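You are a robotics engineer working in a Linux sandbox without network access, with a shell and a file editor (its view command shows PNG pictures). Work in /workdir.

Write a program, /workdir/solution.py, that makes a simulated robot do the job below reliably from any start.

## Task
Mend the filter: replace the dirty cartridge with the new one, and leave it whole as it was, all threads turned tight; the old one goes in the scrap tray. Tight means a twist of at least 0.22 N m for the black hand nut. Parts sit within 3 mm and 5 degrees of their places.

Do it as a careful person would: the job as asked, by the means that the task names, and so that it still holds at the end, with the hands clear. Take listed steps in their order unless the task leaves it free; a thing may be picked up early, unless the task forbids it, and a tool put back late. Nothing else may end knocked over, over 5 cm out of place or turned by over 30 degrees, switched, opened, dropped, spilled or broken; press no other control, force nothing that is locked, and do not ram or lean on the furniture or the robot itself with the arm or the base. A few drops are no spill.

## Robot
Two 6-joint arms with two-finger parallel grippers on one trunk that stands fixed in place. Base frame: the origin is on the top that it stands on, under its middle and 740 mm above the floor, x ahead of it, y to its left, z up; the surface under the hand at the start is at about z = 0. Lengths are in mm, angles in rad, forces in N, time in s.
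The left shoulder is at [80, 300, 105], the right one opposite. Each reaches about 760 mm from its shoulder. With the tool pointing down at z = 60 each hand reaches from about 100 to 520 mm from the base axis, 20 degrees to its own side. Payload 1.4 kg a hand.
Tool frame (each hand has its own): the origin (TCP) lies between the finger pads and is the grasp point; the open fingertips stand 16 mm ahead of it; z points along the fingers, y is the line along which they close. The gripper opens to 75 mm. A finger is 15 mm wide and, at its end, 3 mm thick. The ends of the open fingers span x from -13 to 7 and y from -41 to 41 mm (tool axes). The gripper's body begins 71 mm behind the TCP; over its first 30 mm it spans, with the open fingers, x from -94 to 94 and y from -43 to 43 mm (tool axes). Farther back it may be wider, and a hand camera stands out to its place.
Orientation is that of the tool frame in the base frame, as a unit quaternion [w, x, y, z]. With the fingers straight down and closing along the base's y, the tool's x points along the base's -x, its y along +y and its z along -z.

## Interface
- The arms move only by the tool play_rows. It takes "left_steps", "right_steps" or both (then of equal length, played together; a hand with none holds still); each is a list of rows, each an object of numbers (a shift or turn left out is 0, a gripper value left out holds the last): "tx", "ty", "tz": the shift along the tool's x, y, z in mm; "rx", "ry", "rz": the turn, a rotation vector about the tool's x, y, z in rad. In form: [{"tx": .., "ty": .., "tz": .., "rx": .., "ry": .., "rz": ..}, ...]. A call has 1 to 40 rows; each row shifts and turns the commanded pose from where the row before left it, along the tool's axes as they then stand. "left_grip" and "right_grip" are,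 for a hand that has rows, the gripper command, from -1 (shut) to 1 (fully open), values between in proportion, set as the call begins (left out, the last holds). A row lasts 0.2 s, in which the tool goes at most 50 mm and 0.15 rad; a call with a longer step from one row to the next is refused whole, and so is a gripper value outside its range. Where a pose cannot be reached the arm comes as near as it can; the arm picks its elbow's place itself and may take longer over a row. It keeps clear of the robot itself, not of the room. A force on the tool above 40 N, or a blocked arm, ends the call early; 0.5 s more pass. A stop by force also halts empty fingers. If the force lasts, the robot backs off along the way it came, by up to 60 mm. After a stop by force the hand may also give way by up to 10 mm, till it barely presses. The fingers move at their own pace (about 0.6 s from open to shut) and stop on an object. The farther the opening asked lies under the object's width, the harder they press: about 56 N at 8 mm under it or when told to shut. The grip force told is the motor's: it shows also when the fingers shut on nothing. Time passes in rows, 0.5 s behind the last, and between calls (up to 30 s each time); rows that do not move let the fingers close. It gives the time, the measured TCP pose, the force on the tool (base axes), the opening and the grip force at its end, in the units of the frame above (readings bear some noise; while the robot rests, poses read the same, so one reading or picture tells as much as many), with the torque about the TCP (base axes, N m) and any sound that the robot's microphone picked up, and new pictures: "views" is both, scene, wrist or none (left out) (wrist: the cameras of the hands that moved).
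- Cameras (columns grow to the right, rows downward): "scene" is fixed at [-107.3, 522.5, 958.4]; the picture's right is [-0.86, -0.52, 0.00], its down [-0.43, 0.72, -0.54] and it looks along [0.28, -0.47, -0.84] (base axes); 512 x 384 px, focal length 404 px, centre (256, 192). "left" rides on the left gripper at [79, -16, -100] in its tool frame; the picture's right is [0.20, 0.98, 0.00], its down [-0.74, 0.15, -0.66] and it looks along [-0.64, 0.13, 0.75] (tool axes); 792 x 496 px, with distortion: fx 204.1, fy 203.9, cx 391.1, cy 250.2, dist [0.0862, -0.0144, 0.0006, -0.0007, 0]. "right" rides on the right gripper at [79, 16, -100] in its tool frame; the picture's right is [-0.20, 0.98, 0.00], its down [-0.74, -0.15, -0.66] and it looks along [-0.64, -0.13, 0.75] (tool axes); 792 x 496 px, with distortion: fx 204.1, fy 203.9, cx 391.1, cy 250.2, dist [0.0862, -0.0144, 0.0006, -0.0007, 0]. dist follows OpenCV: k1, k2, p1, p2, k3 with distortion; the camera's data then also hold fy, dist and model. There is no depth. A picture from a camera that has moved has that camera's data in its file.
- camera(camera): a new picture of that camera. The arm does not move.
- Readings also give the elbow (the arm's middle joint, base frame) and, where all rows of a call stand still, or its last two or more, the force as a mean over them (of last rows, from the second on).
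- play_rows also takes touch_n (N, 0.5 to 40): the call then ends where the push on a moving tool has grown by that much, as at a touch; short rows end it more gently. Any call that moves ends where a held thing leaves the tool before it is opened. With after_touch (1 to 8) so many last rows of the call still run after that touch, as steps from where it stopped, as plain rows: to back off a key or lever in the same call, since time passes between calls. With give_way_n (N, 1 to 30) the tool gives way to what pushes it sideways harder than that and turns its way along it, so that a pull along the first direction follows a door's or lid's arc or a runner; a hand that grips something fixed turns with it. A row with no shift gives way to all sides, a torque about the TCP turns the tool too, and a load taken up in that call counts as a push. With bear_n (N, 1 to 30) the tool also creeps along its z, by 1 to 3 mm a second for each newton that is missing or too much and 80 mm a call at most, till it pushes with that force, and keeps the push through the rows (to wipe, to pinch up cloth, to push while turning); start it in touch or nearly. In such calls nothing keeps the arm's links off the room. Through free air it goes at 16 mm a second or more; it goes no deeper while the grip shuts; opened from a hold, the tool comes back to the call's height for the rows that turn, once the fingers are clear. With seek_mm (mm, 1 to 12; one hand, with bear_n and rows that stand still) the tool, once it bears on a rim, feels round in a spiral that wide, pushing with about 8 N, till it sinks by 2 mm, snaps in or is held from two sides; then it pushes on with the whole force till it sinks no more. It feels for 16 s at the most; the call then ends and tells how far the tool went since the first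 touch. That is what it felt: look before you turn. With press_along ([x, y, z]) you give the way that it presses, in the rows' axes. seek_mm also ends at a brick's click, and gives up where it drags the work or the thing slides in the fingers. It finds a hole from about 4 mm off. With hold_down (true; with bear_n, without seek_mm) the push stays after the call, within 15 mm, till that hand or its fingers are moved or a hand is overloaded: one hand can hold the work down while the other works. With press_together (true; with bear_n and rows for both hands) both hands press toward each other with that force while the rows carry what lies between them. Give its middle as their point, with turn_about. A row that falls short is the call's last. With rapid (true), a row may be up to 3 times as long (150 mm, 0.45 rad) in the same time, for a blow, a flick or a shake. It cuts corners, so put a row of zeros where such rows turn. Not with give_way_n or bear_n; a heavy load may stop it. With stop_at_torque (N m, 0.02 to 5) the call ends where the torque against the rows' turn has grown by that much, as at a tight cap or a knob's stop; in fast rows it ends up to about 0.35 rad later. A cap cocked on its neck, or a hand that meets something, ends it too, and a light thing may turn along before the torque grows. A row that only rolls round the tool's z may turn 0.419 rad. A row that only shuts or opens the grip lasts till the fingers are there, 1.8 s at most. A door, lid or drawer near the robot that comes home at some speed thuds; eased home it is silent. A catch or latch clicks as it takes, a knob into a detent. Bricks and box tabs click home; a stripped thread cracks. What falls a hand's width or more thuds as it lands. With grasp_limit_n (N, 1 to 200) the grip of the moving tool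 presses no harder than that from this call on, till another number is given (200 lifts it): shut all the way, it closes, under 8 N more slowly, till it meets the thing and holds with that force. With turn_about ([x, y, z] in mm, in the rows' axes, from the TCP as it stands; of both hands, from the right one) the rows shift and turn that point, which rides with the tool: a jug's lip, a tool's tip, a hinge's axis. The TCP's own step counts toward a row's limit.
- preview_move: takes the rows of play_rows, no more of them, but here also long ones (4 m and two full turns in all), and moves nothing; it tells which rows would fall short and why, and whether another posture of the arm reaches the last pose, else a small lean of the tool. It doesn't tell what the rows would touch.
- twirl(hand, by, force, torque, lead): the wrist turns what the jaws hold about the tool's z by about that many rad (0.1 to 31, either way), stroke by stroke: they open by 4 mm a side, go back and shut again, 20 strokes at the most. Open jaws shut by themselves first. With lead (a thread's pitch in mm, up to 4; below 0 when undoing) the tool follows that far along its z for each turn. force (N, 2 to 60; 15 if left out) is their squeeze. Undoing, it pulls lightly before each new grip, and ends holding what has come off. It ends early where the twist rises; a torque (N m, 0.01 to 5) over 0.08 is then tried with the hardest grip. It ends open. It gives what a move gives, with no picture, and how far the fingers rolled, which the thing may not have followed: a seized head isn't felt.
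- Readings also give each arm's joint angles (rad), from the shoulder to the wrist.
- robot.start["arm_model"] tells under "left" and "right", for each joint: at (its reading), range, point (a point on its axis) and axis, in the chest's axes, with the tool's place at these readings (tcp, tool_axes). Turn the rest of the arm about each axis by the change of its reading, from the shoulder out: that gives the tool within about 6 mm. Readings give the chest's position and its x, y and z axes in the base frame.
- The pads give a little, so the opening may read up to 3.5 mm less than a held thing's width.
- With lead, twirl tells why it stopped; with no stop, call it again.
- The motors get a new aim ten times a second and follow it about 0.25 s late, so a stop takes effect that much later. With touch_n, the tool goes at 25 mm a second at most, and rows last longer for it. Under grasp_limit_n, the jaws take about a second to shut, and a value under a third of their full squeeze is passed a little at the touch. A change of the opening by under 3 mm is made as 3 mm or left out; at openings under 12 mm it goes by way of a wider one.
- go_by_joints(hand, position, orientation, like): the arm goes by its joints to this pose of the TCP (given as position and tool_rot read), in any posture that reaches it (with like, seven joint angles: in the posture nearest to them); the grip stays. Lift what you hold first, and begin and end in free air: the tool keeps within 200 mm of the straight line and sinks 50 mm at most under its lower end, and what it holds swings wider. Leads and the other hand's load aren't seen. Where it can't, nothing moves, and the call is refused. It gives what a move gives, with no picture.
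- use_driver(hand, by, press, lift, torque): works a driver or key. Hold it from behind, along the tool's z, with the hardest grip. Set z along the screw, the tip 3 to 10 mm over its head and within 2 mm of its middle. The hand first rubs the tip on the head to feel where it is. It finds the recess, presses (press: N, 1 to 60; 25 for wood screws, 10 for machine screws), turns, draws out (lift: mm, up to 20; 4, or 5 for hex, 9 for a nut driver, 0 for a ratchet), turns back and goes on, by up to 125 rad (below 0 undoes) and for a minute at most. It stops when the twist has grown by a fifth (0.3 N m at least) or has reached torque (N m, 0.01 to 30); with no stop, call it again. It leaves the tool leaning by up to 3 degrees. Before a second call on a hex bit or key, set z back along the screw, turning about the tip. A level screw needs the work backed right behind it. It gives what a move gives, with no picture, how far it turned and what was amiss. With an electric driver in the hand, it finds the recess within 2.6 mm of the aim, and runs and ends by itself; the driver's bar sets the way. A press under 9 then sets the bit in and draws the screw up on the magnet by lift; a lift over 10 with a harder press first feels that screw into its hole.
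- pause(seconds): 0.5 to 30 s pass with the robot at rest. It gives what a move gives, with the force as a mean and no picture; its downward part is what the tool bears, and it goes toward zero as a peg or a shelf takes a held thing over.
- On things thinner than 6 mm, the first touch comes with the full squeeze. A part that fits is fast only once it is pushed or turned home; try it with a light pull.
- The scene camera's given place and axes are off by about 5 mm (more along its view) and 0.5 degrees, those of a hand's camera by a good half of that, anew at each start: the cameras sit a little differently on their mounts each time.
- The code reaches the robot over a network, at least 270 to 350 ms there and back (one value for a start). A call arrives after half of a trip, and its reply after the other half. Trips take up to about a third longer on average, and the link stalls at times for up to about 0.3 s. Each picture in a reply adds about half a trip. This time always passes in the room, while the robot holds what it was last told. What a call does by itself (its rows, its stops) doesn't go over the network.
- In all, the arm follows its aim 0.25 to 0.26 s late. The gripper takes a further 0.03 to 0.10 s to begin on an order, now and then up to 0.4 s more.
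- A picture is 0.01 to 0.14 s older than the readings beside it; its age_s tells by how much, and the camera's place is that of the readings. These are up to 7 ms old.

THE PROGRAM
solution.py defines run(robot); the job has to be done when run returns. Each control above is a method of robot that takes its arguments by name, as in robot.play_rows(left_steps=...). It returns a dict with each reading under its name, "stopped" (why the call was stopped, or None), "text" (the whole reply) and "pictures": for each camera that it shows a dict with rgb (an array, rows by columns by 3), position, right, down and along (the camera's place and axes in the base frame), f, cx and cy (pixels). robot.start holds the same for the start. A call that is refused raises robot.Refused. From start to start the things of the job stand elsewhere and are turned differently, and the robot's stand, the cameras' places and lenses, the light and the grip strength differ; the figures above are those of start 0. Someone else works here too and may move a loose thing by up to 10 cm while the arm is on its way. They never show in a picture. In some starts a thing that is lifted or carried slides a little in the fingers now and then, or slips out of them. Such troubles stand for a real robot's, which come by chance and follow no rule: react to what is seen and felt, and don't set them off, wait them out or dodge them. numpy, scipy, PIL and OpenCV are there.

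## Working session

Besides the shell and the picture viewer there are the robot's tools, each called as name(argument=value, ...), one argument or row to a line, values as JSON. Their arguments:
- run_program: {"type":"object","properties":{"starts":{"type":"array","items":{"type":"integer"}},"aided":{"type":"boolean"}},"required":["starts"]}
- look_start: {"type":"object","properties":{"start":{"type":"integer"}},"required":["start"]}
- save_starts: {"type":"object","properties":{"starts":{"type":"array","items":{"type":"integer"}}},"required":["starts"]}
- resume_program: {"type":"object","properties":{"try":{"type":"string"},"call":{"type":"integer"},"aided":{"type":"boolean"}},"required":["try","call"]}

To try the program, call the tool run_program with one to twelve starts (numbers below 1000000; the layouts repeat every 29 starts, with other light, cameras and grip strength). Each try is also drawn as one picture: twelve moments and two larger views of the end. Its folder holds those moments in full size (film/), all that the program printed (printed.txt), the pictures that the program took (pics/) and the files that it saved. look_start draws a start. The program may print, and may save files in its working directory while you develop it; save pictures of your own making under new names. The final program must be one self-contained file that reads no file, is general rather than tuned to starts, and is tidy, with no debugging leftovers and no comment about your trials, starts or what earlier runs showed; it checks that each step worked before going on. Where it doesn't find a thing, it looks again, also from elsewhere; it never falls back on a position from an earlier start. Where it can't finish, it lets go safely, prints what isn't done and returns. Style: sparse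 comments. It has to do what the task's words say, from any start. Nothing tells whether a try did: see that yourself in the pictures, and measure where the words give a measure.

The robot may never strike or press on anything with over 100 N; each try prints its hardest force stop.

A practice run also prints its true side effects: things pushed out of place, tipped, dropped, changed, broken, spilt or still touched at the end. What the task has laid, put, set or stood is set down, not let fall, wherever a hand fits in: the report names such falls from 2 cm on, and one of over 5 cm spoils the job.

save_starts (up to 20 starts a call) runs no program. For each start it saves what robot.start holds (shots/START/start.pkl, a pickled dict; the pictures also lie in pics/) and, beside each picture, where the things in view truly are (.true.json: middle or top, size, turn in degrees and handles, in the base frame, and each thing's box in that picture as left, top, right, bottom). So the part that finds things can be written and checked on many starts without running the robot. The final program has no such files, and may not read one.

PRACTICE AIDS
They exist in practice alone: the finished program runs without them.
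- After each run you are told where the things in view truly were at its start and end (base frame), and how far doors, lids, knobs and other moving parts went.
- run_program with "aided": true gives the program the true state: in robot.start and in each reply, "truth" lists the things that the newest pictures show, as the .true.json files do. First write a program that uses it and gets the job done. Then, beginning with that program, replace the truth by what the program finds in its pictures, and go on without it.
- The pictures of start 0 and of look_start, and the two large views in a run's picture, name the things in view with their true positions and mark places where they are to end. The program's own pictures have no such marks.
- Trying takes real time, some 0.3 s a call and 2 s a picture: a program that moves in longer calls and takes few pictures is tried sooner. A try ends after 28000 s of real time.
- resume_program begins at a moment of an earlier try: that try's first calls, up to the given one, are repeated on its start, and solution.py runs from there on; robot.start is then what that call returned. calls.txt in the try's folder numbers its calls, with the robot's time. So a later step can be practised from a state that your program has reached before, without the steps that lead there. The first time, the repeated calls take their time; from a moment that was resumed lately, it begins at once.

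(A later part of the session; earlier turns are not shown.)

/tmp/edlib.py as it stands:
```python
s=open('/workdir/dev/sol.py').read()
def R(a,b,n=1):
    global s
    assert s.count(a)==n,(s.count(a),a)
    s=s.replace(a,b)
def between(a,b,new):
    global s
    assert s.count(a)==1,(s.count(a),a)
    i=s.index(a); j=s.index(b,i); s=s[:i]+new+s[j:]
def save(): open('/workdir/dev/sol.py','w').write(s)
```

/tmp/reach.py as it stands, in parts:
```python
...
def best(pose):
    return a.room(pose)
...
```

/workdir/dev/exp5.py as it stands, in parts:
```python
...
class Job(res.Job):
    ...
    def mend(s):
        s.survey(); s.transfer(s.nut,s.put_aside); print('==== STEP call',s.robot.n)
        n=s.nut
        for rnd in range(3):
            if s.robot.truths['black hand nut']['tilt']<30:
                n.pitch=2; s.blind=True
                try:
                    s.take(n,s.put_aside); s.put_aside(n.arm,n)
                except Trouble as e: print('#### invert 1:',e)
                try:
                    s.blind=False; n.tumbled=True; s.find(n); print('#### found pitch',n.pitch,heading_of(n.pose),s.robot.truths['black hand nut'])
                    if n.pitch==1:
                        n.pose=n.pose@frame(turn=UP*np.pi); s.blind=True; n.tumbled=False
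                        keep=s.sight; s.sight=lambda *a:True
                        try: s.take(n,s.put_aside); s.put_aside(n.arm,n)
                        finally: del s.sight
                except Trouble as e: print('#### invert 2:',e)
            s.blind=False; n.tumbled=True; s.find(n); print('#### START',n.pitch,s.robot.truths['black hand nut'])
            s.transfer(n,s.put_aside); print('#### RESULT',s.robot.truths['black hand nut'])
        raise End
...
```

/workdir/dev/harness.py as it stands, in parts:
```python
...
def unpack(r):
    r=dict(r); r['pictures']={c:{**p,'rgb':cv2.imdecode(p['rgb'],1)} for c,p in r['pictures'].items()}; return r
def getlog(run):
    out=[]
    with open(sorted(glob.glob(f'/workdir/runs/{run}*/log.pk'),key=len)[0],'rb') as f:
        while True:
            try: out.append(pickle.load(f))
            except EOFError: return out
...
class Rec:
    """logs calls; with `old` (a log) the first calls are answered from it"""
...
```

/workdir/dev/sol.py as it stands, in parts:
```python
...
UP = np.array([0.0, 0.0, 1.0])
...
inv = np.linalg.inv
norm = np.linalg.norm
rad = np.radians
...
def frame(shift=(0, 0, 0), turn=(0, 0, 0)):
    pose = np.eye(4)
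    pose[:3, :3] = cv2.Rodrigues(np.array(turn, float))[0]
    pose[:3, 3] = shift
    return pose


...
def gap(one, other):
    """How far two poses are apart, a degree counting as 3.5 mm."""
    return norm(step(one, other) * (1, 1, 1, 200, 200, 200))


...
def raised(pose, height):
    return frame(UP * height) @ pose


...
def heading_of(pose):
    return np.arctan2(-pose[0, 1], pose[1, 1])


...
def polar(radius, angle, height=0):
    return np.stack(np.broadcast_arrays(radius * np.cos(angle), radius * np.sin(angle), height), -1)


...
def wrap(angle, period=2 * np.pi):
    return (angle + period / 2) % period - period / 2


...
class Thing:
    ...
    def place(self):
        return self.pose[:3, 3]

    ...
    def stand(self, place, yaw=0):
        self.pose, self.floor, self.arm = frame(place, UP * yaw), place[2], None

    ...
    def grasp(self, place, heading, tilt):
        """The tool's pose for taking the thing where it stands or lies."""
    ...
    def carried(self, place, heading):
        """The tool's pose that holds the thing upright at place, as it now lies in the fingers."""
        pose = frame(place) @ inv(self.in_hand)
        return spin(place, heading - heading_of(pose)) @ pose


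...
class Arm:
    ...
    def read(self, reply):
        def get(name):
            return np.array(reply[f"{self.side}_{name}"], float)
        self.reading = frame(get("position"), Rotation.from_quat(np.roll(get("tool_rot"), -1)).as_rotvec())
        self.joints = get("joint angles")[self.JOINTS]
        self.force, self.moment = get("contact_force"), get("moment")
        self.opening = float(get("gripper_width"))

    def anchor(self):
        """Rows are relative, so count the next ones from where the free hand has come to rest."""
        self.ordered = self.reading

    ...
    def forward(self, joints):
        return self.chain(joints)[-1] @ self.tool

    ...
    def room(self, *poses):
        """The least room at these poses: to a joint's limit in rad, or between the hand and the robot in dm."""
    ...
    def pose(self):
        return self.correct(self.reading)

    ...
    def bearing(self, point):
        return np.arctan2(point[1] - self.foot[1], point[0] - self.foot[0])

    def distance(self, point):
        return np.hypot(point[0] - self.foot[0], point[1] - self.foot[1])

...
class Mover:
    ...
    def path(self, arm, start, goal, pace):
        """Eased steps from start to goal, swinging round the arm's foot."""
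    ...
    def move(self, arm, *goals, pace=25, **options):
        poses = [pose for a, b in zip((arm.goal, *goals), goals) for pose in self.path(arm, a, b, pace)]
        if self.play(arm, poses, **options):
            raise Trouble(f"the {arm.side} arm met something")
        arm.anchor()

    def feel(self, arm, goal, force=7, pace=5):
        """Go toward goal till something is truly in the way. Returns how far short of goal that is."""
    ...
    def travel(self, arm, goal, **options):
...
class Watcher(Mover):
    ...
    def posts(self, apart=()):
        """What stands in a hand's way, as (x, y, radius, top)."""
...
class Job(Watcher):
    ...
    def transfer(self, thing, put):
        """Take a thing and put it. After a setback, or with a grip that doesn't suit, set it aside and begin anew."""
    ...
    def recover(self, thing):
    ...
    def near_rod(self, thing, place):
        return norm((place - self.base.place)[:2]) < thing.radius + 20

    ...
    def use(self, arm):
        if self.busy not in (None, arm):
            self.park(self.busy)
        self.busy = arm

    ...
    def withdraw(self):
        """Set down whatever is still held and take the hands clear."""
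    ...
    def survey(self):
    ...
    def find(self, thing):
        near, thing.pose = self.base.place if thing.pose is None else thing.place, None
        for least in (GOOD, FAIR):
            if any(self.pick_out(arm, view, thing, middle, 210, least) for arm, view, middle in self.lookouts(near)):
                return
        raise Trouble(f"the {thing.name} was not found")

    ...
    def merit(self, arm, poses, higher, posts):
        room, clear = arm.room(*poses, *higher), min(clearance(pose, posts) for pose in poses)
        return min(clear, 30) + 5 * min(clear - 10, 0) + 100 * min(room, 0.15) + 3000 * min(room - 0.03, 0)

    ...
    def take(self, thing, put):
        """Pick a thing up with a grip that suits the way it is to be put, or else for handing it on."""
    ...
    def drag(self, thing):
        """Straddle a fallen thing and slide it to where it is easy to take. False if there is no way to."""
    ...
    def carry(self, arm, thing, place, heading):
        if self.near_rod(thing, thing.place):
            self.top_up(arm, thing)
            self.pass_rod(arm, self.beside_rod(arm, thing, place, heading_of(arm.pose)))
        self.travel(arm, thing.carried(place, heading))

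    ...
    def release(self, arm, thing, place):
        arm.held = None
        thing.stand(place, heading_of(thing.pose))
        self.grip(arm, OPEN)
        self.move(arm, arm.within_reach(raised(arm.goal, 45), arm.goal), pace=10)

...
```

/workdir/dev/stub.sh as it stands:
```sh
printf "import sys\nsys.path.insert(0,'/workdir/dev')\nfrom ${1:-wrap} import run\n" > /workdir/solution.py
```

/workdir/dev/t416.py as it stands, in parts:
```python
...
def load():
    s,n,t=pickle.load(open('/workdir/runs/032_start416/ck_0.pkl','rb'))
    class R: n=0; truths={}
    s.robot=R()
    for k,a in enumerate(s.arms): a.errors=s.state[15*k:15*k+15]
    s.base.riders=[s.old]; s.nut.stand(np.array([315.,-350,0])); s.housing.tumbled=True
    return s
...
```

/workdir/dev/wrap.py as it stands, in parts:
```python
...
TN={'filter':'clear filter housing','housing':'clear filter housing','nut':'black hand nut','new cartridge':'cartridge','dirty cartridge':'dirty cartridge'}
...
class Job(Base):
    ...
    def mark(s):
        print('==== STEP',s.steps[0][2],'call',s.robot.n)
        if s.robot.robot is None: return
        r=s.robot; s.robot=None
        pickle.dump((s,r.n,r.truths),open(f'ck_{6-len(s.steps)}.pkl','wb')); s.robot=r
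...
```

```bash
cd /tmp && python - <<'EOF'
from edlib import *
R("(-45, 45, -35, 35, -25)),","(-45, 45, -35, 35, -25, -10)),")
save()
EOF
cd /workdir/dev && cat > exp7.py <<'EOF'
"""lays things down on purpose in awkward poses, then lets the program set them up again"""
from wrap import *
import contextlib
PLAN=eval(open('/workdir/dev/exp7.txt').read())
class Job(Job):
    forced=None
    def T(s,t):
        x=s.robot.truths.get(TN[t.name]); return x and (x['centre'],x['yaw'],x['tilt'])
    def lay(s,t):
        keep=t.grip; t.grip=keep._replace(standing=(45,))
        try: s.take(t,s.put_aside)
        finally: t.grip=keep
        arm=t.arm; best=None; b0=arm.bearing(t.place)
        if s.near_rod(t,t.place): s.carry(arm,t,arm.foot+polar(260,0.5*arm.outward,60),0.5*arm.outward)
        po=s.posts([t]); t.arm=None; keep=t.pose
        for r,b,y in product((150,170,190,210),arm.outward*np.arange(-.2,1.3,.2),(-.9,-.6,0,.6,.9)):
            t.pitch=1; t.stand(arm.foot+polar(r,b),b+y); g=t.grasp(t.place,b+y,rad(-45))
            m=min(s.merit(arm,[g],[raised(g,60)],po),40)+min(40,(norm(po[:,:2]-t.place[:2],axis=1)-po[:,2]).min()-80)
            if best is None or m>best[0]: best=(m,g,t.pose)
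        t.pitch=0; t.arm=arm; t.pose=keep; m,g,pose=best; print('#### lay',round(m),pose[:3,3].round())
        s.travel(arm,t.carried(pose[:3,3]+polar(40,arm.bearing(pose[:3,3]),70),heading_of(pose)))
        s.move(arm,raised(g,55),pace=12); s.feel(arm,raised(g,-6),5)
        t.pitch=1; t.pose=pose; s.release(arm,t,pose[:3,3]); t.tumbled=True
        return arm
    def drag_end(s,arm,t,hold):
        if s.forced is None: return super().drag_end(arm,t,hold)
        if arm is not s.forced[0]: return None
        end=s.forced[1]@inv(t.pose)@hold
        return end if all(arm.room(p)>.03 for p in s.path(arm,hold,end,25)) else None
    def mend(s):
        s.survey()
        if any(p[0]!='new' for p in PLAN): s.transfer(s.nut,s.put_aside)
        for name,r,b,y in PLAN:
            t=getattr(s,name); print('==== STEP',name,r,b,y,'call',s.robot.n)
            try:
                if t in s.base.riders: s.transfer(t,s.put_aside)
                arm=s.lay(t); s.find(t); print('#### LAID',t.pitch,t.place.round(),np.degrees(heading_of(t.pose)).round(),s.T(t))
                po=s.posts([t]); gp=lambda b:min(130,(norm(po[:,:2]-(arm.foot+polar(r,b))[:2],axis=1)-po[:,2]).min())
                b=max(arm.outward*(b+np.arange(-.4,.9,.1)),key=lambda x:gp(x)-10*abs(x-b*arm.outward))
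                for k in range(3):
                    d=wrap(b+rad(y)-heading_of(t.pose),t.period)
                    if abs(d)<.2 and norm((t.place-arm.foot-polar(r,b))[:2])<25: break
                    s.forced=arm,frame(arm.foot+polar(r,b),UP*(heading_of(t.pose)+np.clip(d,-1.65,1.65)))
                    try: ok=s.drag(t)
                    finally: s.forced=None
                    e=(t.place.round(),np.degrees(heading_of(t.pose)).round()); s.find(t); print('#### DRAGGED',ok,e,'seen',t.place.round(),np.degrees(heading_of(t.pose)).round(),s.T(t))
            except Trouble as e: print('#### SETUP',e); s.recover(t)
            print('#### RECOVER call',s.robot.n)
            s.transfer(t,s.put_in_tray if t is s.old else s.put_aside); print('#### RESULT',s.T(t))
sol.Job=Job
def run(robot):
    try:
        with open('log.txt','w',buffering=1) as f, contextlib.redirect_stdout(f): sol.run(Rec(robot))
    finally: print(''.join(l[:130].rstrip()+'\n' for l in open('log.txt') if l.startswith(('Setback','The ','Gave','####','====','drag')))[-3500:])
EOF
echo "[('housing',370,.5,0),('housing',175,.5,180),('new',370,.3,10),('housing',300,.5,180),('old',300,.5,40)]" > exp7.txt; cp sol.py sol_033.py; sh stub.sh exp7; cat ../solution.py
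```

```text
import sys
sys.path.insert(0,'/workdir/dev')
from exp7 import run
```

run_program(
  starts=[416,323],
  aided=true,
)

```text
start 416: the program ran to its end; ended at 1916 s after 424 calls; force stops 0; side effects: none; picture: runs/033_start416/film.png
truly, at the start (base frame, mm): water filter base middle [225.0, 11.0, 76.0], turned -74.0 degrees; cartridge middle [193.0, -159.0, 45.0], turned 7.0 degrees; clear filter housing middle [218.0, -29.0, 87.0], turned -74.0 degrees; black hand nut middle [218.0, -29.0, 153.0], turned -74.0 degrees; dirty cartridge middle [218.0, -29.0, 75.0], turned -74.0 degrees; scrap top [255.0, 330.0, 4.0], turned -90.0 degrees; scrap tray middle [255.0, 330.0, 15.0], turned -90.0 degrees; leaflet middle [469.0, -30.0, 133.0], turned -86.0 degrees
truly, at the end (base frame, mm): water filter base middle [225.0, 11.0, 76.0], turned -74.0 degrees; cartridge middle [193.0, -159.0, 45.0], turned 7.0 degrees; clear filter housing middle [393.0, -287.0, 57.0], turned 98.0 degrees; black hand nut middle [330.0, -338.0, 9.0], turned -125.0 degrees; dirty cartridge middle [218.0, -29.0, 75.0], turned -74.0 degrees; scrap top [255.0, 330.0, 4.0], turned -90.0 degrees; scrap tray middle [255.0, 330.0, 15.0], turned -90.0 degrees
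==== STEP housing 370 0.5 0 call 162
Setback with the housing: the housing left the fingers
#### SETUP the housing was not found
Gave up, as the housing was not found. Not done: take off the nut, take off the housing, put the dirty cartridge in the tray, fit

start 323: the program ran to its end; ended at 6958 s after 1566 calls; force stops 0; side effects: wf scrap was pushed out of place; picture: runs/033_start323/film.png
truly, at the start (base frame, mm): water filter base middle [189.0, 47.0, 76.0], turned -47.0 degrees; cartridge middle [150.0, -221.0, 45.0], turned -99.0 degrees; clear filter housing middle [202.0, 8.0, 87.0], turned -47.0 degrees; black hand nut middle [202.0, 8.0, 153.0], turned -47.0 degrees; scrap top [205.0, 380.0, 4.0], turned -90.0 degrees; scrap tray middle [205.0, 380.0, 15.0], turned -90.0 degrees; leaflet middle [489.0, 56.0, 133.0], turned -107.0 degrees
truly, at the end (base frame, mm): water filter base middle [189.0, 47.0, 76.0], turned -47.0 degrees; cartridge middle [500.0, 422.0, 49.0], turned -46.0 degrees; clear filter housing middle [170.0, 586.0, 57.0], turned 84.0 degrees; black hand nut middle [311.0, 222.0, 9.0], turned 54.0 degrees; dirty cartridge middle [350.0, 329.0, 28.0], turned -43.0 degrees; scrap top [465.0, 390.0, 4.0], turned -83.0 degrees; scrap tray middle [465.0, 390.0, 15.0], turned -83.0 degrees; leaflet middle [489.0, 56.0, 133.0], turned -107.0 degrees
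==== STEP housing 370 0.5 0 call 173
#### lay -507 [198. 359.   0.]
#### SETUP the housing left the fingers
#### RECOVER call 213
#### RESULT ([171.0, 587.0, 57.0], 85.0, 0)
==== STEP housing 175 0.5 180 call 235
#### lay -507 [198. 359.   0.]
#### SETUP the housing left the fingers
#### RECOVER call 253
#### RESULT ([170.0, 586.0, 57.0], 84.0, 0)
==== STEP new 370 0.3 10 call 275
#### lay -266 [198. 359.   0.]
#### LAID 1 [215. 362.  -1.] 75.0 ([211.0, 356.0, 32.0], 165.0, 90)
drag new cartridge left 28 [214. 355.  32.] [35. 75. 27.] [407. 406.  33.]
#### DRAGGED True (array([413., 409.,   0.]), np.float64(27.0)) seen [410. 411.  -0.] 28.0 ([405.0, 408.0, 33.0], 118.0, 90)
#### RECOVER call 306
#### RESULT ([428.0, 414.0, 49.0], -70.0, 180)
==== STEP housing 300 0.5 180 call 332
#### SETUP the left arm met something
#### RECOVER call 338
#### RESULT ([170.0, 586.0, 57.0], 84.0, 0)
==== STEP old 300 0.5 40 call 362
#### lay -269 [198. 359.   0.]
#### LAID 1 [194. 361.  -2.] 75.0 ([192.0, 357.0, 29.0], -15.0, 90)
drag dirty cartridge left -32 [193. 358.  33.] [15. 75. 46.] [356. 328.  35.]
#### SETUP the dirty cartridge was not found
#### RECOVER call 619
Setback with the dirty cartridge: it is not seen where it stood
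Setback with the dirty cartridge: it is not seen where it stood
Setback with the dirty cartridge: it is not seen where it stood
Setback with the dirty cartridge: it is not seen where it stood
Setback with the dirty cartridge: it is not seen where it stood
Setback with the dirty cartridge: it is not seen where it stood
Setback with the dirty cartridge: it is not seen where it stood
Setback with the dirty cartridge: it is not seen where it stood
Setback with the dirty cartridge: it is not seen where it stood
Setback with the dirty cartridge: it is not seen where it stood
Setback with the dirty cartridge: it is not seen where it stood
Setback with the dirty cartridge: it is not seen where it stood
Setback with the dirty cartridge: it is not seen where it stood
Setback with the dirty cartridge: it is not seen where it stood
Gave up, as the dirty cartridge was not found. Not done: take off the nut, take off the housing, put the dirty cartridge in the tr
```

```bash
cd /workdir && cp dev/final_031.py solution.py; cd runs/033_start416; grep -n "Setback" log.txt; awk '/Setback with the housing: the housing left/{f=1} f' log.txt | grep -E "search|see" | head -14 | cut -c1-170; awk '/Setback with the housing: the housing left/{f=1} f' log.txt | grep -E "search" | grep -E "\[(3[6-9]|4[0-2])[0-9]\.0, -(2[6-9]|3[01])" | head -14 | cut -c1-170; grep -B12 "Setback with the housing: the housing left" log.txt | cut -c1-200
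```

```text
212:Setback with the housing: the housing left the fingers
search housing [(0.27, [436.0, -279.0], 0, 0), (0.28, [326.0, -288.0], 2, 1)]
search housing [(0.36, [228.0, -608.0], 0, 0), (0.1, [198.0, -694.0], 90, 1)]
search housing [(0.29, [372.0, -195.0], 0, 0), (0.24, [453.0, -274.0], -15, 1)]
search housing [(0.37, [256.0, -666.0], 0, 0), (0.12, [272.0, -730.0], -13, 1)]
search housing [(0.36, [393.0, -289.0], 0, 0), (0.36, [368.0, -196.0], -6, 1)]
search housing [(0.3, [85.0, 79.0], 0, 0), (0.33, [381.0, -197.0], -8, 1)]
search housing [(0.29, [426.0, -300.0], 0, 0), (0.41, [375.0, -194.0], -9, 1)]
search housing [(0.27, [284.0, 40.0], 0, 0), (0.26, [383.0, -162.0], -57, 1)]
search housing [(0.31, [433.0, -282.0], 0, 0), (0.24, [458.0, -270.0], -51, 1)]
search housing [(0.34, [257.0, -668.0], 0, 0), (0.15, [254.0, -963.0], 64, 1)]
search housing [(0.29, [309.0, 27.0], 0, 0), (0.1, [194.0, 62.0], -28, 1)]
search housing [(0.37, [284.0, -158.0], 0, 0), (0.33, [320.0, -164.0], -67, 1)]
search housing [(0.38, [288.0, -162.0], 0, 0), (0.52, [409.0, -287.0], -135, 1)]
search housing [(0.28, [323.0, 152.0], 0, 0), (0.11, [303.0, 151.0], -58, 1)]
search housing [(0.36, [393.0, -289.0], 0, 0), (0.36, [368.0, -196.0], -6, 1)]
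search housing [(0.29, [426.0, -300.0], 0, 0), (0.41, [375.0, -194.0], -9, 1)]
search housing [(0.38, [288.0, -162.0], 0, 0), (0.52, [409.0, -287.0], -135, 1)]
search housing [(0.3, [426.0, -297.0], 0, 0), (0.42, [374.0, -190.0], -12, 1)]
search housing [(0.36, [393.0, -289.0], 0, 0), (0.35, [369.0, -196.0], -6, 1)]
search housing [(0.3, [426.0, -300.0], 0, 0), (0.42, [375.0, -194.0], -11, 1)]
search housing [(0.37, [288.0, -160.0], 0, 0), (0.53, [396.0, -304.0], 116, 1)]
search housing [(0.31, [426.0, -297.0], 0, 0), (0.42, [374.0, -190.0], -12, 1)]
search housing [(0.35, [394.0, -289.0], 0, 0), (0.35, [368.0, -196.0], -6, 1)]
search housing [(0.3, [426.0, -297.0], 0, 0), (0.42, [374.0, -192.0], -7, 1)]
search housing [(0.37, [287.0, -160.0], 0, 0), (0.47, [385.0, -309.0], 2, 1)]
search housing [(0.31, [426.0, -297.0], 0, 0), (0.41, [375.0, -191.0], -10, 1)]
search housing [(0.35, [393.0, -289.0], 0, 0), (0.35, [368.0, -196.0], -6, 1)]
search housing [(0.29, [425.0, -297.0], 0, 0), (0.41, [375.0, -194.0], -5, 1)]
171 t428 r 2 {'grasp_limit_n': 45, 'grip': -1.0} p [217.4 -33.  151.2] h0.00 F [1.6 2.5 1. ] M [-0.08  0.01  0.03] w 40.4 44.4 
172 t429 r 4  p [217.4 -32.9 170.1] h0.00 F [-0.5 -1.7 -4.5] M [ 0.12 -0.05  0.01] w 40.4 44.8 
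hold 0.87 0.87 [ 2.74 -0.    0.71  0.    0.    0.  ]
173   see housing n 109 match 1.00 med 0.19 surprise 0 at [218.  -30.   49.6] tilt [-0.3 -0.3] truth [218.0, -30.0, 106.0] 49.0 0 
174 t432 r 2  p [217.6 -32.7 171.3] h0.00 F [-0.1 -1.4 -4.6] M [ 0.09 -0.04 -0.02] w 40.4 44.3 
175 t436 r 14  p [216.8 -34.8 289.5] h0.01 F [ 0.1 -1.6 -4.8] M [ 0.05 -0.06  0.01] w 40.4 45.1 
spot [ 259. -467.    0.] 322 45 lean 30 turn 0.0
hold 0.86 0.86 [ 2.55  0.22  1.07 -0.   -0.01  0.  ]
176   see housing n 109 match 1.00 med 0.15 surprise 0 at [215.9 -33.1 169.6] tilt [0.1 0.5] truth [214.0, -33.0, 225.0] 167.0 1 
177 t442 r 15 {'touch_n': 8} p [273.3 -74.4 289.4] h0.00 F [ 0.1 -0.5 -0.9] M [ 0.05 -0.01  0.03] w 40.4 44.6 
178 t449 r 38  p [ 264.5 -455.4  285.9] h-0.01 F [-0.4  2.8 -2.2] M [-0.01  0.02 -0.01] w 5.0 0.1 stopped in row 28 (right hand): the held thing left the tool; the commanded pose is now the measured o
179 t450 r 2  p [ 264.5 -455.2  285.8] h-0.01 F [-1.   0.1  0.4] M [0.01 0.01 0.  ] w 0.0 19.4 
Setback with the housing: the housing left the fingers
```

View /workdir/runs/033_start416/film.png

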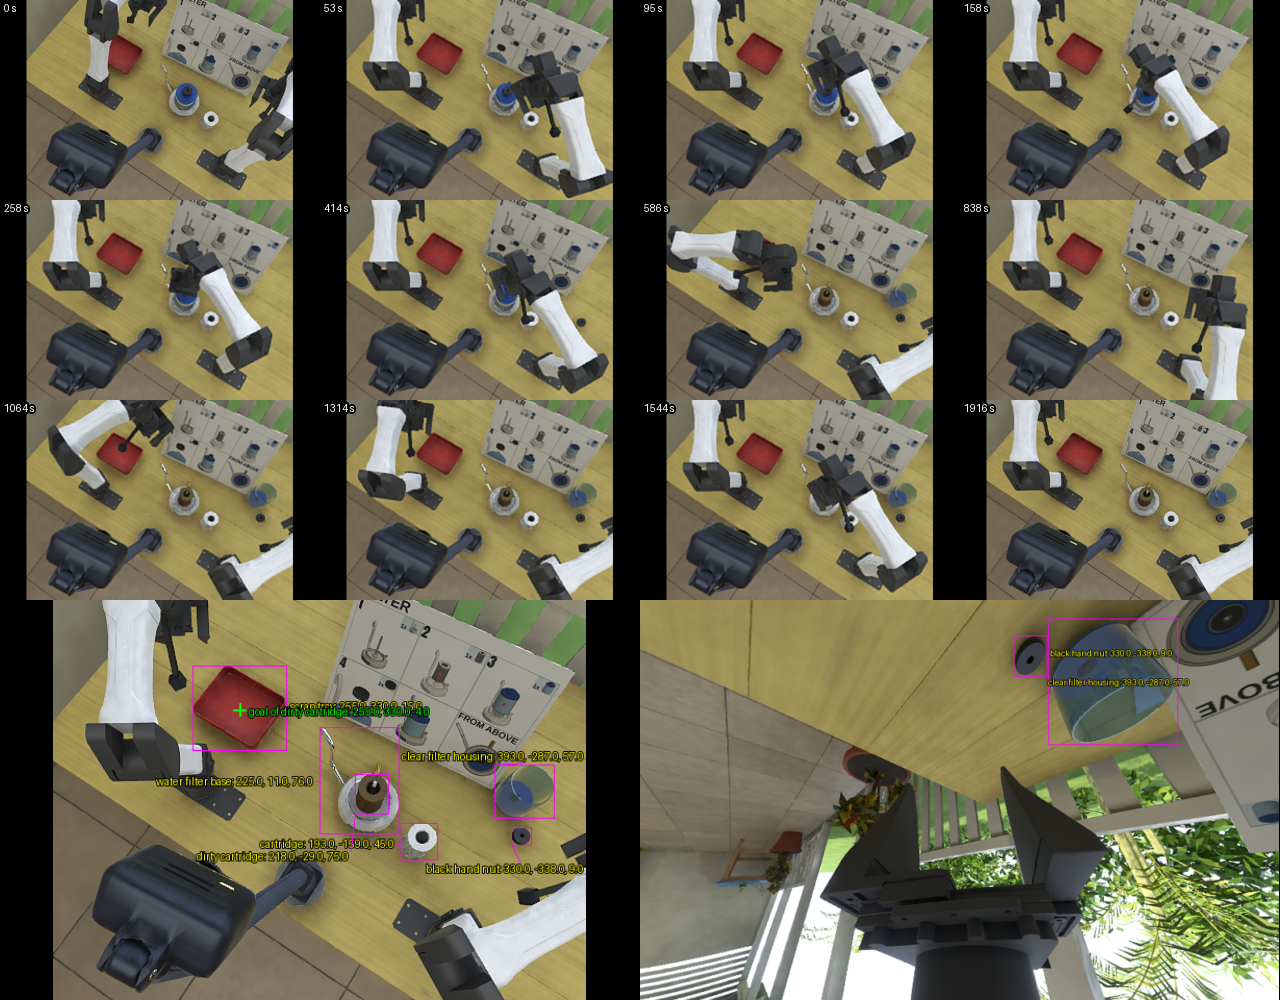

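```bash
cd /workdir/runs/033_start323; awk '/^drag dirty/{f=1} f' log.txt | grep -vE "^[0-9]+ t.* (l|r) [0-9]+  p" | head -30 | cut -c1-190; echo; awk '/RECOVER call 619/{f=1} f' log.txt | grep -E "^take|Setback|see dirty" | head -8 | cut -c1-170; echo; awk '/^drag new/{f=1} f' log.txt | head -62 | grep -E "drag|####|take|spot|search|hold|see " | cut -c1-170; grep -B3 "SETUP the left arm met" log.txt | cut -c1-300
```

```text
drag dirty cartridge left -32 [193. 358.  33.] [15. 75. 46.] [356. 328.  35.]
407 t1039 l 13 {'grip': 1.0} p [191.  358.2 166.9] h0.88 F [ 1.2 -1.3  2. ] M [-0.06  0.03 -0.02] w 74.8 0.0 
search dirty cartridge [(0.4, [191.0, 351.0], 0, 0), (0.72, [194.0, 362.0], 75, 1)]
408   see dirty cartridge n 102 match 0.99 med 0.15 surprise 2 at [194.2 363.2  -1.9] tilt [0.  0.2] truth [192.0, 357.0, 29.0] -11.0 90 
409 t1051 l 28 {'touch_n': 6} p [195.3 361.4  31.1] h0.89 F [ 0.2 -0.8  1.8] M [-0.04  0.01 -0.07] w 74.8 0.0 
410 t1054 l 2 {'grasp_limit_n': 15, 'grip': -1.0} p [194.7 361.2  29.9] h0.88 F [ 1.8 -0.1  0.2] M [-0.1   0.06 -0.01] w 54.8 15.0 
412 t1061 l 2 {'grip': 1.0} p [354.  329.1  27.3] h0.70 F [-3.4 -0.1 -0.7] M [0.05 0.04 0.  ] w 74.8 0.1 
search dirty cartridge [(0.27, [315.0, 348.0], 0, 0), (0.49, [347.0, 332.0], 47, 1)]
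search dirty cartridge [(0.33, [397.0, 90.0], 0, 0), (0.42, [345.0, 331.0], 51, 1)]
search dirty cartridge [(0.29, [515.0, 300.0], 0, 0), (0.4, [483.0, 442.0], 2, 1)]
search dirty cartridge [(0.33, [336.0, 313.0], 0, 0), (0.41, [351.0, 328.0], 47, 1)]
search dirty cartridge [(0.09, [165.0, 648.0], 0, 0), (0.39, [174.0, 648.0], 102, 1)]
search dirty cartridge [(0.0, [0.0, 0.0], 0, 0), (0.32, [16.0, 103.0], 90, 1)]
search dirty cartridge [(0.37, [393.0, 439.0], 0, 0), (0.32, [176.0, 649.0], 20, 1)]
search dirty cartridge [(0.32, [345.0, -50.0], 0, 0), (0.3, [258.0, 231.0], -4, 1)]
search dirty cartridge [(0.28, [505.0, 303.0], 0, 0), (0.46, [482.0, 443.0], 4, 1)]
search dirty cartridge [(0.31, [345.0, -89.0], 0, 0), (0.34, [16.0, -105.0], 90, 1)]
search dirty cartridge [(0.28, [342.0, -83.0], 0, 0), (0.23, [316.0, 6.0], 77, 1)]
search dirty cartridge [(0.46, [67.0, 220.0], 0, 0), (0.49, [332.0, 303.0], 28, 1)]
search dirty cartridge [(0.34, [681.0, 84.0], 0, 0), (0.35, [673.0, 93.0], 150, 1)]
search dirty cartridge [(0.34, [346.0, -96.0], 0, 0), (0.28, [134.0, -78.0], 139, 1)]
search dirty cartridge [(0.2, [345.0, -98.0], 0, 0), (0.25, [314.0, -43.0], 75, 1)]
search dirty cartridge [(0.35, [460.0, 749.0], 0, 0), (0.27, [176.0, 648.0], 18, 1)]
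search dirty cartridge [(0.21, [209.0, -588.0], 0, 0), (0.23, [268.0, -612.0], 51, 1)]
search dirty cartridge [(0.49, [67.0, -225.0], 0, 0), (0.45, [63.0, -226.0], 92, 1)]
search dirty cartridge [(0.33, [686.0, -179.0], 0, 0), (0.32, [669.0, -205.0], 109, 1)]
search dirty cartridge [(0.28, [199.0, -648.0], 0, 0), (0.46, [226.0, -658.0], 56, 1)]
search dirty cartridge [(0.26, [329.0, -619.0], 0, 0), (0.36, [312.0, -637.0], 6, 1)]
search dirty cartridge [(0.34, [305.0, -649.0], 0, 0), (0.39, [259.0, -746.0], 150, 1)]
search dirty cartridge [(0.23, [422.0, -620.0], 0, 0), (0.4, [669.0, -596.0], 56, 1)]

take dirty cartridge pitch 1 False left [352. 332.  -3.] tilt 30.0 turn 0.71 merit 19 spout 98
Setback with the dirty cartridge: it is not seen where it stood
681   see dirty cartridge n 55 match 0.58 med 0.26 surprise 6 at [352.4 331.4  -3.3] tilt [0.1 0.1] truth [350.0, 329.0, 28.0] -12.0 90 
take dirty cartridge pitch 1 False left [352. 331.  -3.] tilt 30.0 turn 0.7 merit 19 spout 98
Setback with the dirty cartridge: it is not seen where it stood
743   see dirty cartridge n 54 match 0.56 med 0.23 surprise 4 at [352.  332.4  -2.8] tilt [0.1 0.1] truth [350.0, 329.0, 28.0] -12.0 90 
take dirty cartridge pitch 1 False left [352. 332.  -3.] tilt 30.0 turn 0.7 merit 19 spout 98
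Setback with the dirty cartridge: it is not seen where it stood

drag new cartridge left 28 [214. 355.  32.] [35. 75. 27.] [407. 406.  33.]
search new cartridge [(0.34, [216.0, 373.0], 0, 0), (0.87, [214.0, 362.0], 75, 1)]
299   see new cartridge n 101 match 0.99 med 0.21 surprise 4 at [214.5 360.7   2.8] tilt [0.  0.2] truth [211.0, 356.0, 32.0] -2.0 90 
search new cartridge [(0.26, [371.0, 394.0], 0, 0), (0.82, [412.0, 411.0], 28, 1)]
306   see new cartridge n 80 match 1.00 med 0.21 surprise 1 at [409.8 411.   -0.4] tilt [0.1 0.1] truth [405.0, 408.0, 33.0] 0.0 90 
#### DRAGGED True (array([413., 409.,   0.]), np.float64(27.0)) seen [410. 411.  -0.] 28.0 ([405.0, 408.0, 33.0], 118.0, 90)
#### RECOVER call 306
take new cartridge pitch 1 True left [410. 411.  -0.] tilt 35.0 turn 0.18 merit 29 spout 98
search new cartridge [(0.37, [394.0, 402.0], 0, 0), (0.85, [411.0, 410.0], 26, 1)]
308   see new cartridge n 90 match 0.97 med 0.28 surprise 1 at [410.3 410.7  -0.3] tilt [0.2 0.1] truth [405.0, 408.0, 33.0] 0.0 90 
search new cartridge [(0.32, [424.0, 266.0], 0, 0), (0.85, [410.0, 411.0], 28, 1)]
310   see new cartridge n 174 match 0.89 med 0.25 surprise 4 at [408.7 409.6   1.9] tilt [0.3 0.2] truth [405.0, 408.0, 33.0] 0.0 90 
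313   see new cartridge n 144 match 0.68 med 0.46 surprise 5 at [408.3 411.1   1.9] tilt [0.4 0.2] truth [405.0, 408.0, 33.0] 0.0 90 
hold 0.62 0.74 [ 4.92 -0.01  0.53 -0.   -0.07 -0.  ]
319   see new cartridge n 115 match 0.91 med 0.33 surprise 0 at [444.3 432.6  44.5] tilt [-50.3 -27.4] truth [400.0, 408.0, 49.0] 15.0 91 
spot [428. 414.   0.] 327 34 lean -53 turn 1.75
hold 0.83 0.85 [-2.07 -0.44  0.95 -0.01  0.03 -0.  ]
324   see new cartridge n 118 match 0.88 med 0.26 surprise 0 at [427.3 418.1  30.5] tilt [ 0.7 -1.4] truth [426.0, 415.0, 80.0] 34.0 178 
search new cartridge [(0.87, [430.0, 414.0], 0, 0), (0.43, [444.0, 405.0], 32, 1)]
332   see new cartridge n 111 match 0.86 med 0.33 surprise 4 at [430.3 413.   -0.8] tilt [0.3 0.1] truth [428.0, 414.0, 49.0] 4.0 180 
#### RESULT ([428.0, 414.0, 49.0], -70.0, 180)
take housing pitch 0 True left [174. 591.  -1.] tilt 45.0 turn 0.0 merit 43 spout 98
#### SETUP the left arm met something
search housing [(0.83, [173.0, 591.0], 0, 0), (0.66, [177.0, 633.0], 37, 1)]
338   see housing n 73 match 0.99 med 0.17 surprise 3 at [174.1 593.9  -2.3] tilt [0.2 0.1] truth [170.0, 586.0, 57.0] 0.0 0 
#### RECOVER call 338
take housing pitch 0 True left [174. 594.  -2.] tilt 35.0 turn 0.0 merit 42 spout 98
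search housing [(0.88, [174.0, 592.0], 0, 0), (0.72, [175.0, 616.0], 33, 1)]
take housing pitch 0 True left [174. 591.  -1.] tilt 45.0 turn 0.0 merit 43 spout 98
333 t846 l 40 {'grip': 1.0} p [425.8 415.5 165.5] h1.40 F [-2.8 -1.5 -2.5] M [-0.08  0.02  0.03] w 74.8 0.1 
334 t847 l 2  p [426.  415.7 165.9] h1.40 F [ 1.6  1.7 -0.1] M [-0.02 -0.02  0.05] w 74.8 0.0 
#### SETUP the left arm met something
```

View /workdir/runs/033_start323/film.png

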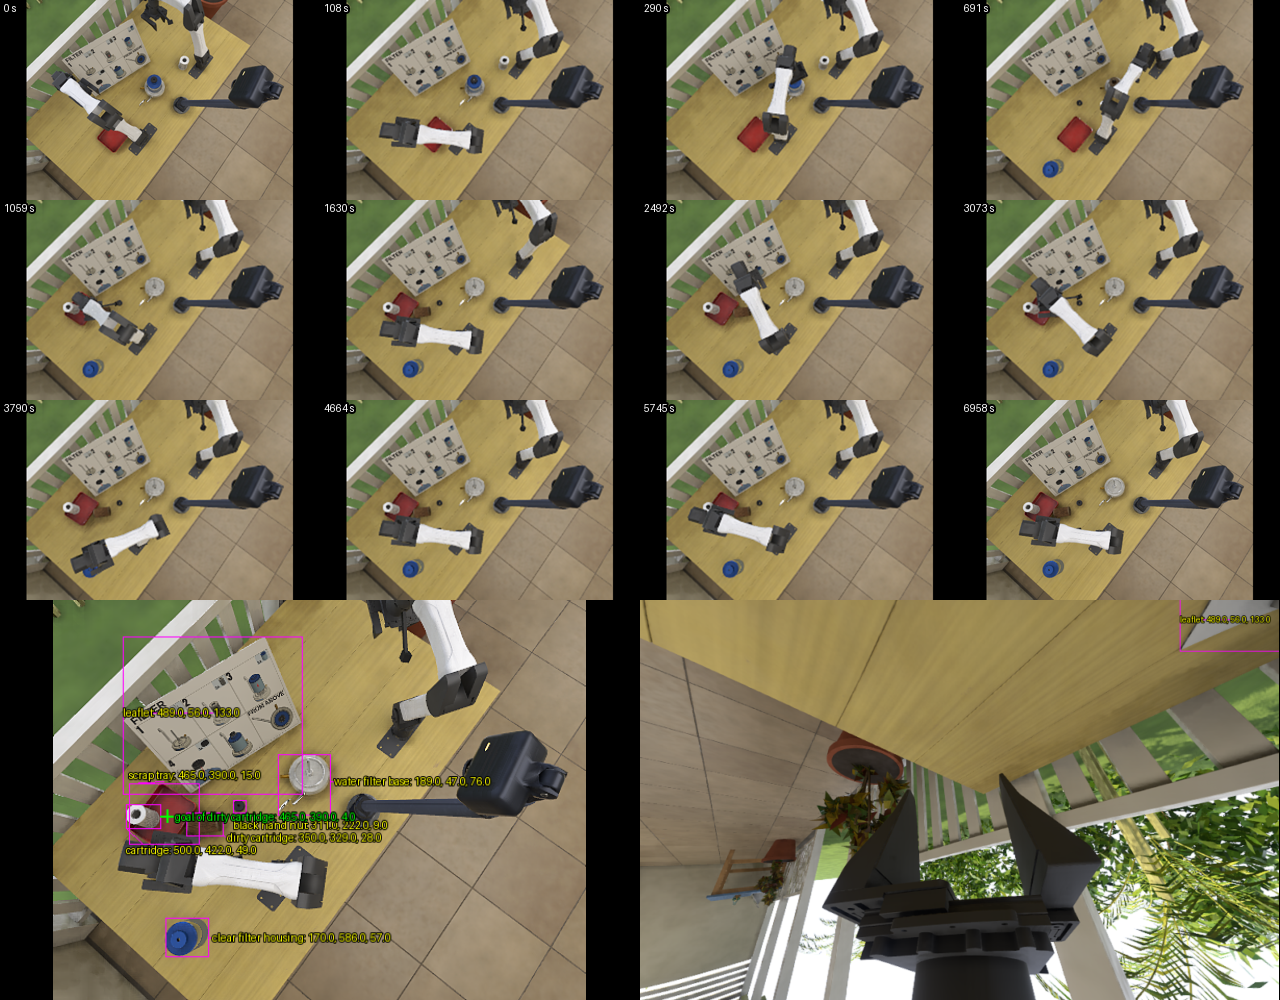

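```bash
cd /workdir/dev && cat > /tmp/l33.py <<'EOF'
import sys; sys.path.insert(0,'/workdir/dev')
from harness import *
import pickle
keep={}
with open('/workdir/runs/033_start323/log.pk','rb') as f:
    i=0
    while i<760:
        n,k,r=pickle.load(f)
        if 'reach' in r.get('text',''): print(i,[l[:420] for l in r['text'].split('\n') if 'reach' in l],r['left_joint angles'])
        if i in (331,332): print(i,r['left_joint angles'],r['left_position'])
        if i>412 and r['pictures']: keep[i]=r
        i+=1
print(list(keep)[:6],[i for i in keep if 675<i<690])
ims=[]
for i in [list(keep)[0],list(keep)[1],list(keep)[3],681]+[i for i in keep if 681<i<688][:2]:
    p=list(unpack(keep[i])['pictures'].values())[0]; ims.append(np.ascontiguousarray(p['rgb'][:330,150:650][::-1,::-1,::-1]))
cv2.imwrite('/tmp/z.png',np.vstack([np.hstack(ims[:3]),np.hstack(ims[3:6])]))
EOF
python /tmp/l33.py | cut -c1-600
```

```text
331 [-0.724, 0.574, 0.0, 1.546, 1.332, 0.7, 1.138] [416.1, 411.0, 111.8]
332 [-0.724, 0.574, 0.0, 1.546, 1.332, 0.7, 1.138] [416.1, 411.0, 111.8]
333 ['left hand out of reach, approached as far as the arm can: row 10 (row 10: joint 4 at its end (1 is at the shoulder); short by 4.0 mm and 0.052 rad)'] [-0.649, 0.543, 0.0, 1.223, 1.527, 0.934, 0.878]
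[415, 417, 419, 421, 423, 425] [676, 678, 681, 683, 687, 689]
```

View /tmp/z.png

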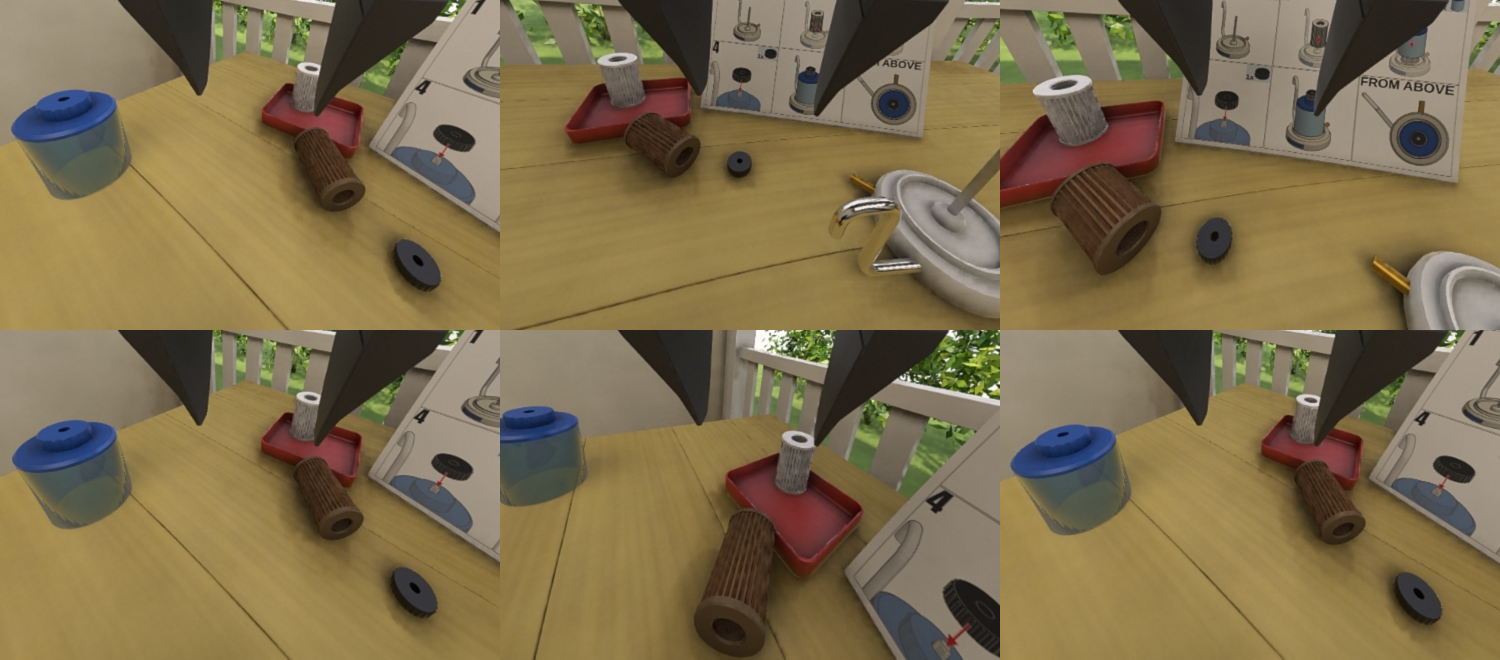

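```bash
cd /tmp && python - <<'EOF'
from edlib import *
R(''' and gap(arm.reading, part[-1]) > 25
''','''
''')
R('''            orders.append(arm.forward(joints))
''','''            orders.append(arm.forward(np.clip(joints, *(arm.limits + (0.025, -0.025)).T)))
''')
R('''        self.busy = None
''','''        self.busy = None
        self.looks_left = 90
''')
R('''p[0].distance(p[2])):
            self.use(arm)
''','''p[0].distance(p[2]))[:self.looks_left]:
            self.looks_left -= 1
            self.use(arm)
''')
save()
EOF
cd /workdir/dev && cat > exp8.py <<'EOF'
"""goes on from the end of 031_start416 with the housing on its side"""
from exp7 import *
import exp7
T0=time.time()
class Live(exp7.Job):
    def call(s,*a,**k):
        if time.time()-T0>780: raise End
        return super().call(*a,**k)
def run(robot):
    s,n,t=pickle.load(open('/workdir/runs/032_start416/ck_0.pkl','rb'))
    s.__class__=Live; s.robot=Rec(robot); s.looks_left=14
    for k,a in enumerate(s.arms): a.errors=s.state[15*k:15*k+15]; a.read(robot.start); a.anchor()
    s.base.riders=[s.old]; s.nut.stand(np.array([315.,-350,0])); t=s.housing; t.tumbled=True; t.stand(np.array([230.,-240,0])); arm=s.busy=s.arms[1]
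    try:
        with open('log.txt','w',buffering=1) as f, contextlib.redirect_stdout(f):
            s.recover(t); print('#### FOUND',t.pitch,t.place.round(),np.degrees(heading_of(t.pose)).round(),s.T(t))
            s.transfer(t,s.put_aside); print('#### RESULT',s.T(t),round(time.time()-T0))
            for r,b,y in ((370,.7,0),):
                s.lay(t); s.find(t); print('#### LAID',t.pitch,t.place.round(),np.degrees(heading_of(t.pose)).round(),s.T(t))
                s.forced=arm,frame(arm.foot+polar(r,-b),UP*(rad(y)-b))
                try: ok=s.drag(t)
                finally: s.forced=None
                e=(t.place.round(),np.degrees(heading_of(t.pose)).round()); s.find(t); print('#### DRAGGED',ok,e,'seen',t.place.round(),np.degrees(heading_of(t.pose)).round(),s.T(t))
                s.transfer(t,s.put_aside); print('#### RESULT',s.T(t),round(time.time()-T0))
            s.withdraw()
    except (Trouble,End) as e: print('ENDED',repr(e))
    finally: print(''.join(l[:150].rstrip()+'\n' for l in open('log.txt') if l.startswith(('Setback','The ','Gave','####','drag','take','spot','search')))[-3500:])
EOF
cat > /tmp/d416.py <<'EOF'
import sys; sys.path.insert(0,'/workdir/dev')
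from t416 import *
s=load(); t=s.housing; t.pitch=1; t.stand(np.array([213.,-235,0]),rad(176))
def stop(arm): raise SystemExit
s.use=stop; t0=time.time()
try: print(s.drag(t))
finally: print(time.time()-t0)
EOF
python /tmp/d416.py; python -c "import exp8"; cp sol.py sol_034.py
```

```text
drag housing right -22 [ 210. -235.   76.] [15. -4. 53.] [ 291. -238.   76.]
0.46069908142089844
```

```bash
cd /workdir/dev && sh stub.sh exp8
```

```text
(no output)
```

resume_program(
  try="031_start416",
  call=195,
  aided=true,
)

```text
start 416: the program ran to its end; ended at 511 s after 3 calls; force stops 0; side effects: none; picture: runs/034_start416/film.png
truly, at the start (base frame, mm): water filter base middle [225.0, 11.0, 76.0], turned -74.0 degrees; cartridge middle [193.0, -159.0, 45.0], turned 7.0 degrees; clear filter housing middle [218.0, -29.0, 87.0], turned -74.0 degrees; black hand nut middle [218.0, -29.0, 153.0], turned -74.0 degrees; dirty cartridge middle [218.0, -29.0, 75.0], turned -74.0 degrees; scrap top [255.0, 330.0, 4.0], turned -90.0 degrees; scrap tray middle [255.0, 330.0, 15.0], turned -90.0 degrees; leaflet middle [469.0, -30.0, 133.0], turned -86.0 degrees
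truly, at the end (base frame, mm): water filter base middle [225.0, 11.0, 76.0], turned -74.0 degrees; cartridge middle [193.0, -157.0, 45.0], turned 7.0 degrees; clear filter housing middle [211.0, -233.0, 42.0], turned 86.0 degrees; black hand nut middle [315.0, -350.0, 9.0], turned -89.0 degrees; dirty cartridge middle [218.0, -29.0, 75.0], turned -74.0 degrees; scrap top [255.0, 330.0, 4.0], turned -90.0 degrees; scrap tray middle [255.0, 330.0, 15.0], turned -90.0 degrees; leaflet middle [469.0, -30.0, 133.0], turned -86.0 degrees
ENDED Trouble('the right arm met something')
```

```bash
cd /workdir/dev && cp final_031.py ../solution.py; cat ../runs/034_start416/log.txt | cut -c1-250; python - <<'EOF'
from harness import *
L=getlog('034_start416')
for n,k,r in L:
    print(n,r['right_joint angles'],r['right_position'],[l[:400] for l in r['text'].split('\n') if 'reach' in l or 'stopped' in l], k.get('right_steps',[{}])[:2])
print(L[0][2].get('arm_model',{}).get('right',{}).get('range'))
EOF
```

```text
1 t508 r 2 {'grip': 1.0} p [ 294.2 -238.4  167.5] h-0.31 F [-1.6 -1.1 -3.5] M [ 0.12 -0.58  0.02] w 74.5 0.0 
2 t509 r 3  p [ 294.1 -239.3  167.7] h-0.31 F [ 3.3  0.5 -0.8] M [ 0.12 -0.58  0.01] w 74.5 0.0 
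3 t511 r 2  p [ 294.1 -239.3  167.7] h-0.31 F [ 2.4  0.5 -1.1] M [ 0.1  -0.59 -0.01] w 74.5 0.0 
start [0.246, 0.003, 0.0, 1.637, 1.433, 1.567, 0.33] [293.5, -226.0, 169.6] [] [{}]
play_rows [0.246, 0.003, 0.0, 1.637, 1.433, 1.567, 0.33] [293.5, -226.0, 169.7] [] [{'tx': 1.1368683772161603e-13, 'ty': 2.842170943040401e-14, 'tz': 0.0, 'rx': -2.2246859229237703e-18, 'ry': -6.676740443402797e-18, 'rz': -9.613177378740506e-20}, {'tx': 5.684341886080802e-14, 'ty': 0.0, 'tz': 0.0, 'rx': -2.2246859229237703e-18, 'ry': -6.676740443402797e-18, 'rz': -9.613177378740506e-20}]
play_rows [0.241, 0.0, 0.0, 1.637, 1.433, 1.566, 0.33] [293.4, -227.1, 169.9] ['right hand out of reach, approached as far as the arm can: row 1 (row 1: joint 4 at its end (1 is at the shoulder); short by 4.0 mm and 0.0 rad)'] [{'tx': -0.20108165396862887, 'ty': 0.04990955099731309, 'tz': -4.381037430798926, 'rx': 0.00014699799921048958, 'ry': 2.279468292216093e-05, 'rz': 7.605147006765606e-05}, {'tx': -0.2640284084224618, 'ty': 0.12311316804405692, 'tz': -7.416503325822731, 'rx': -4.964001431210704e-08, 'ry': -1.1214962440986579e-07, 'rz': 1.444130293003489e-08}]
play_rows [0.241, 0.0, 0.0, 1.637, 1.433, 1.566, 0.33] [293.4, -227.1, 169.9] [] [{}, {}]
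[[-2.58309, 3.01942], [-1.53589, 2.05949], [0.0, 0.0], [0.03491, 3.05433], [-1.53589, 1.53589], [0.03491, 3.10669], [-2.05949, 2.05949]]
```

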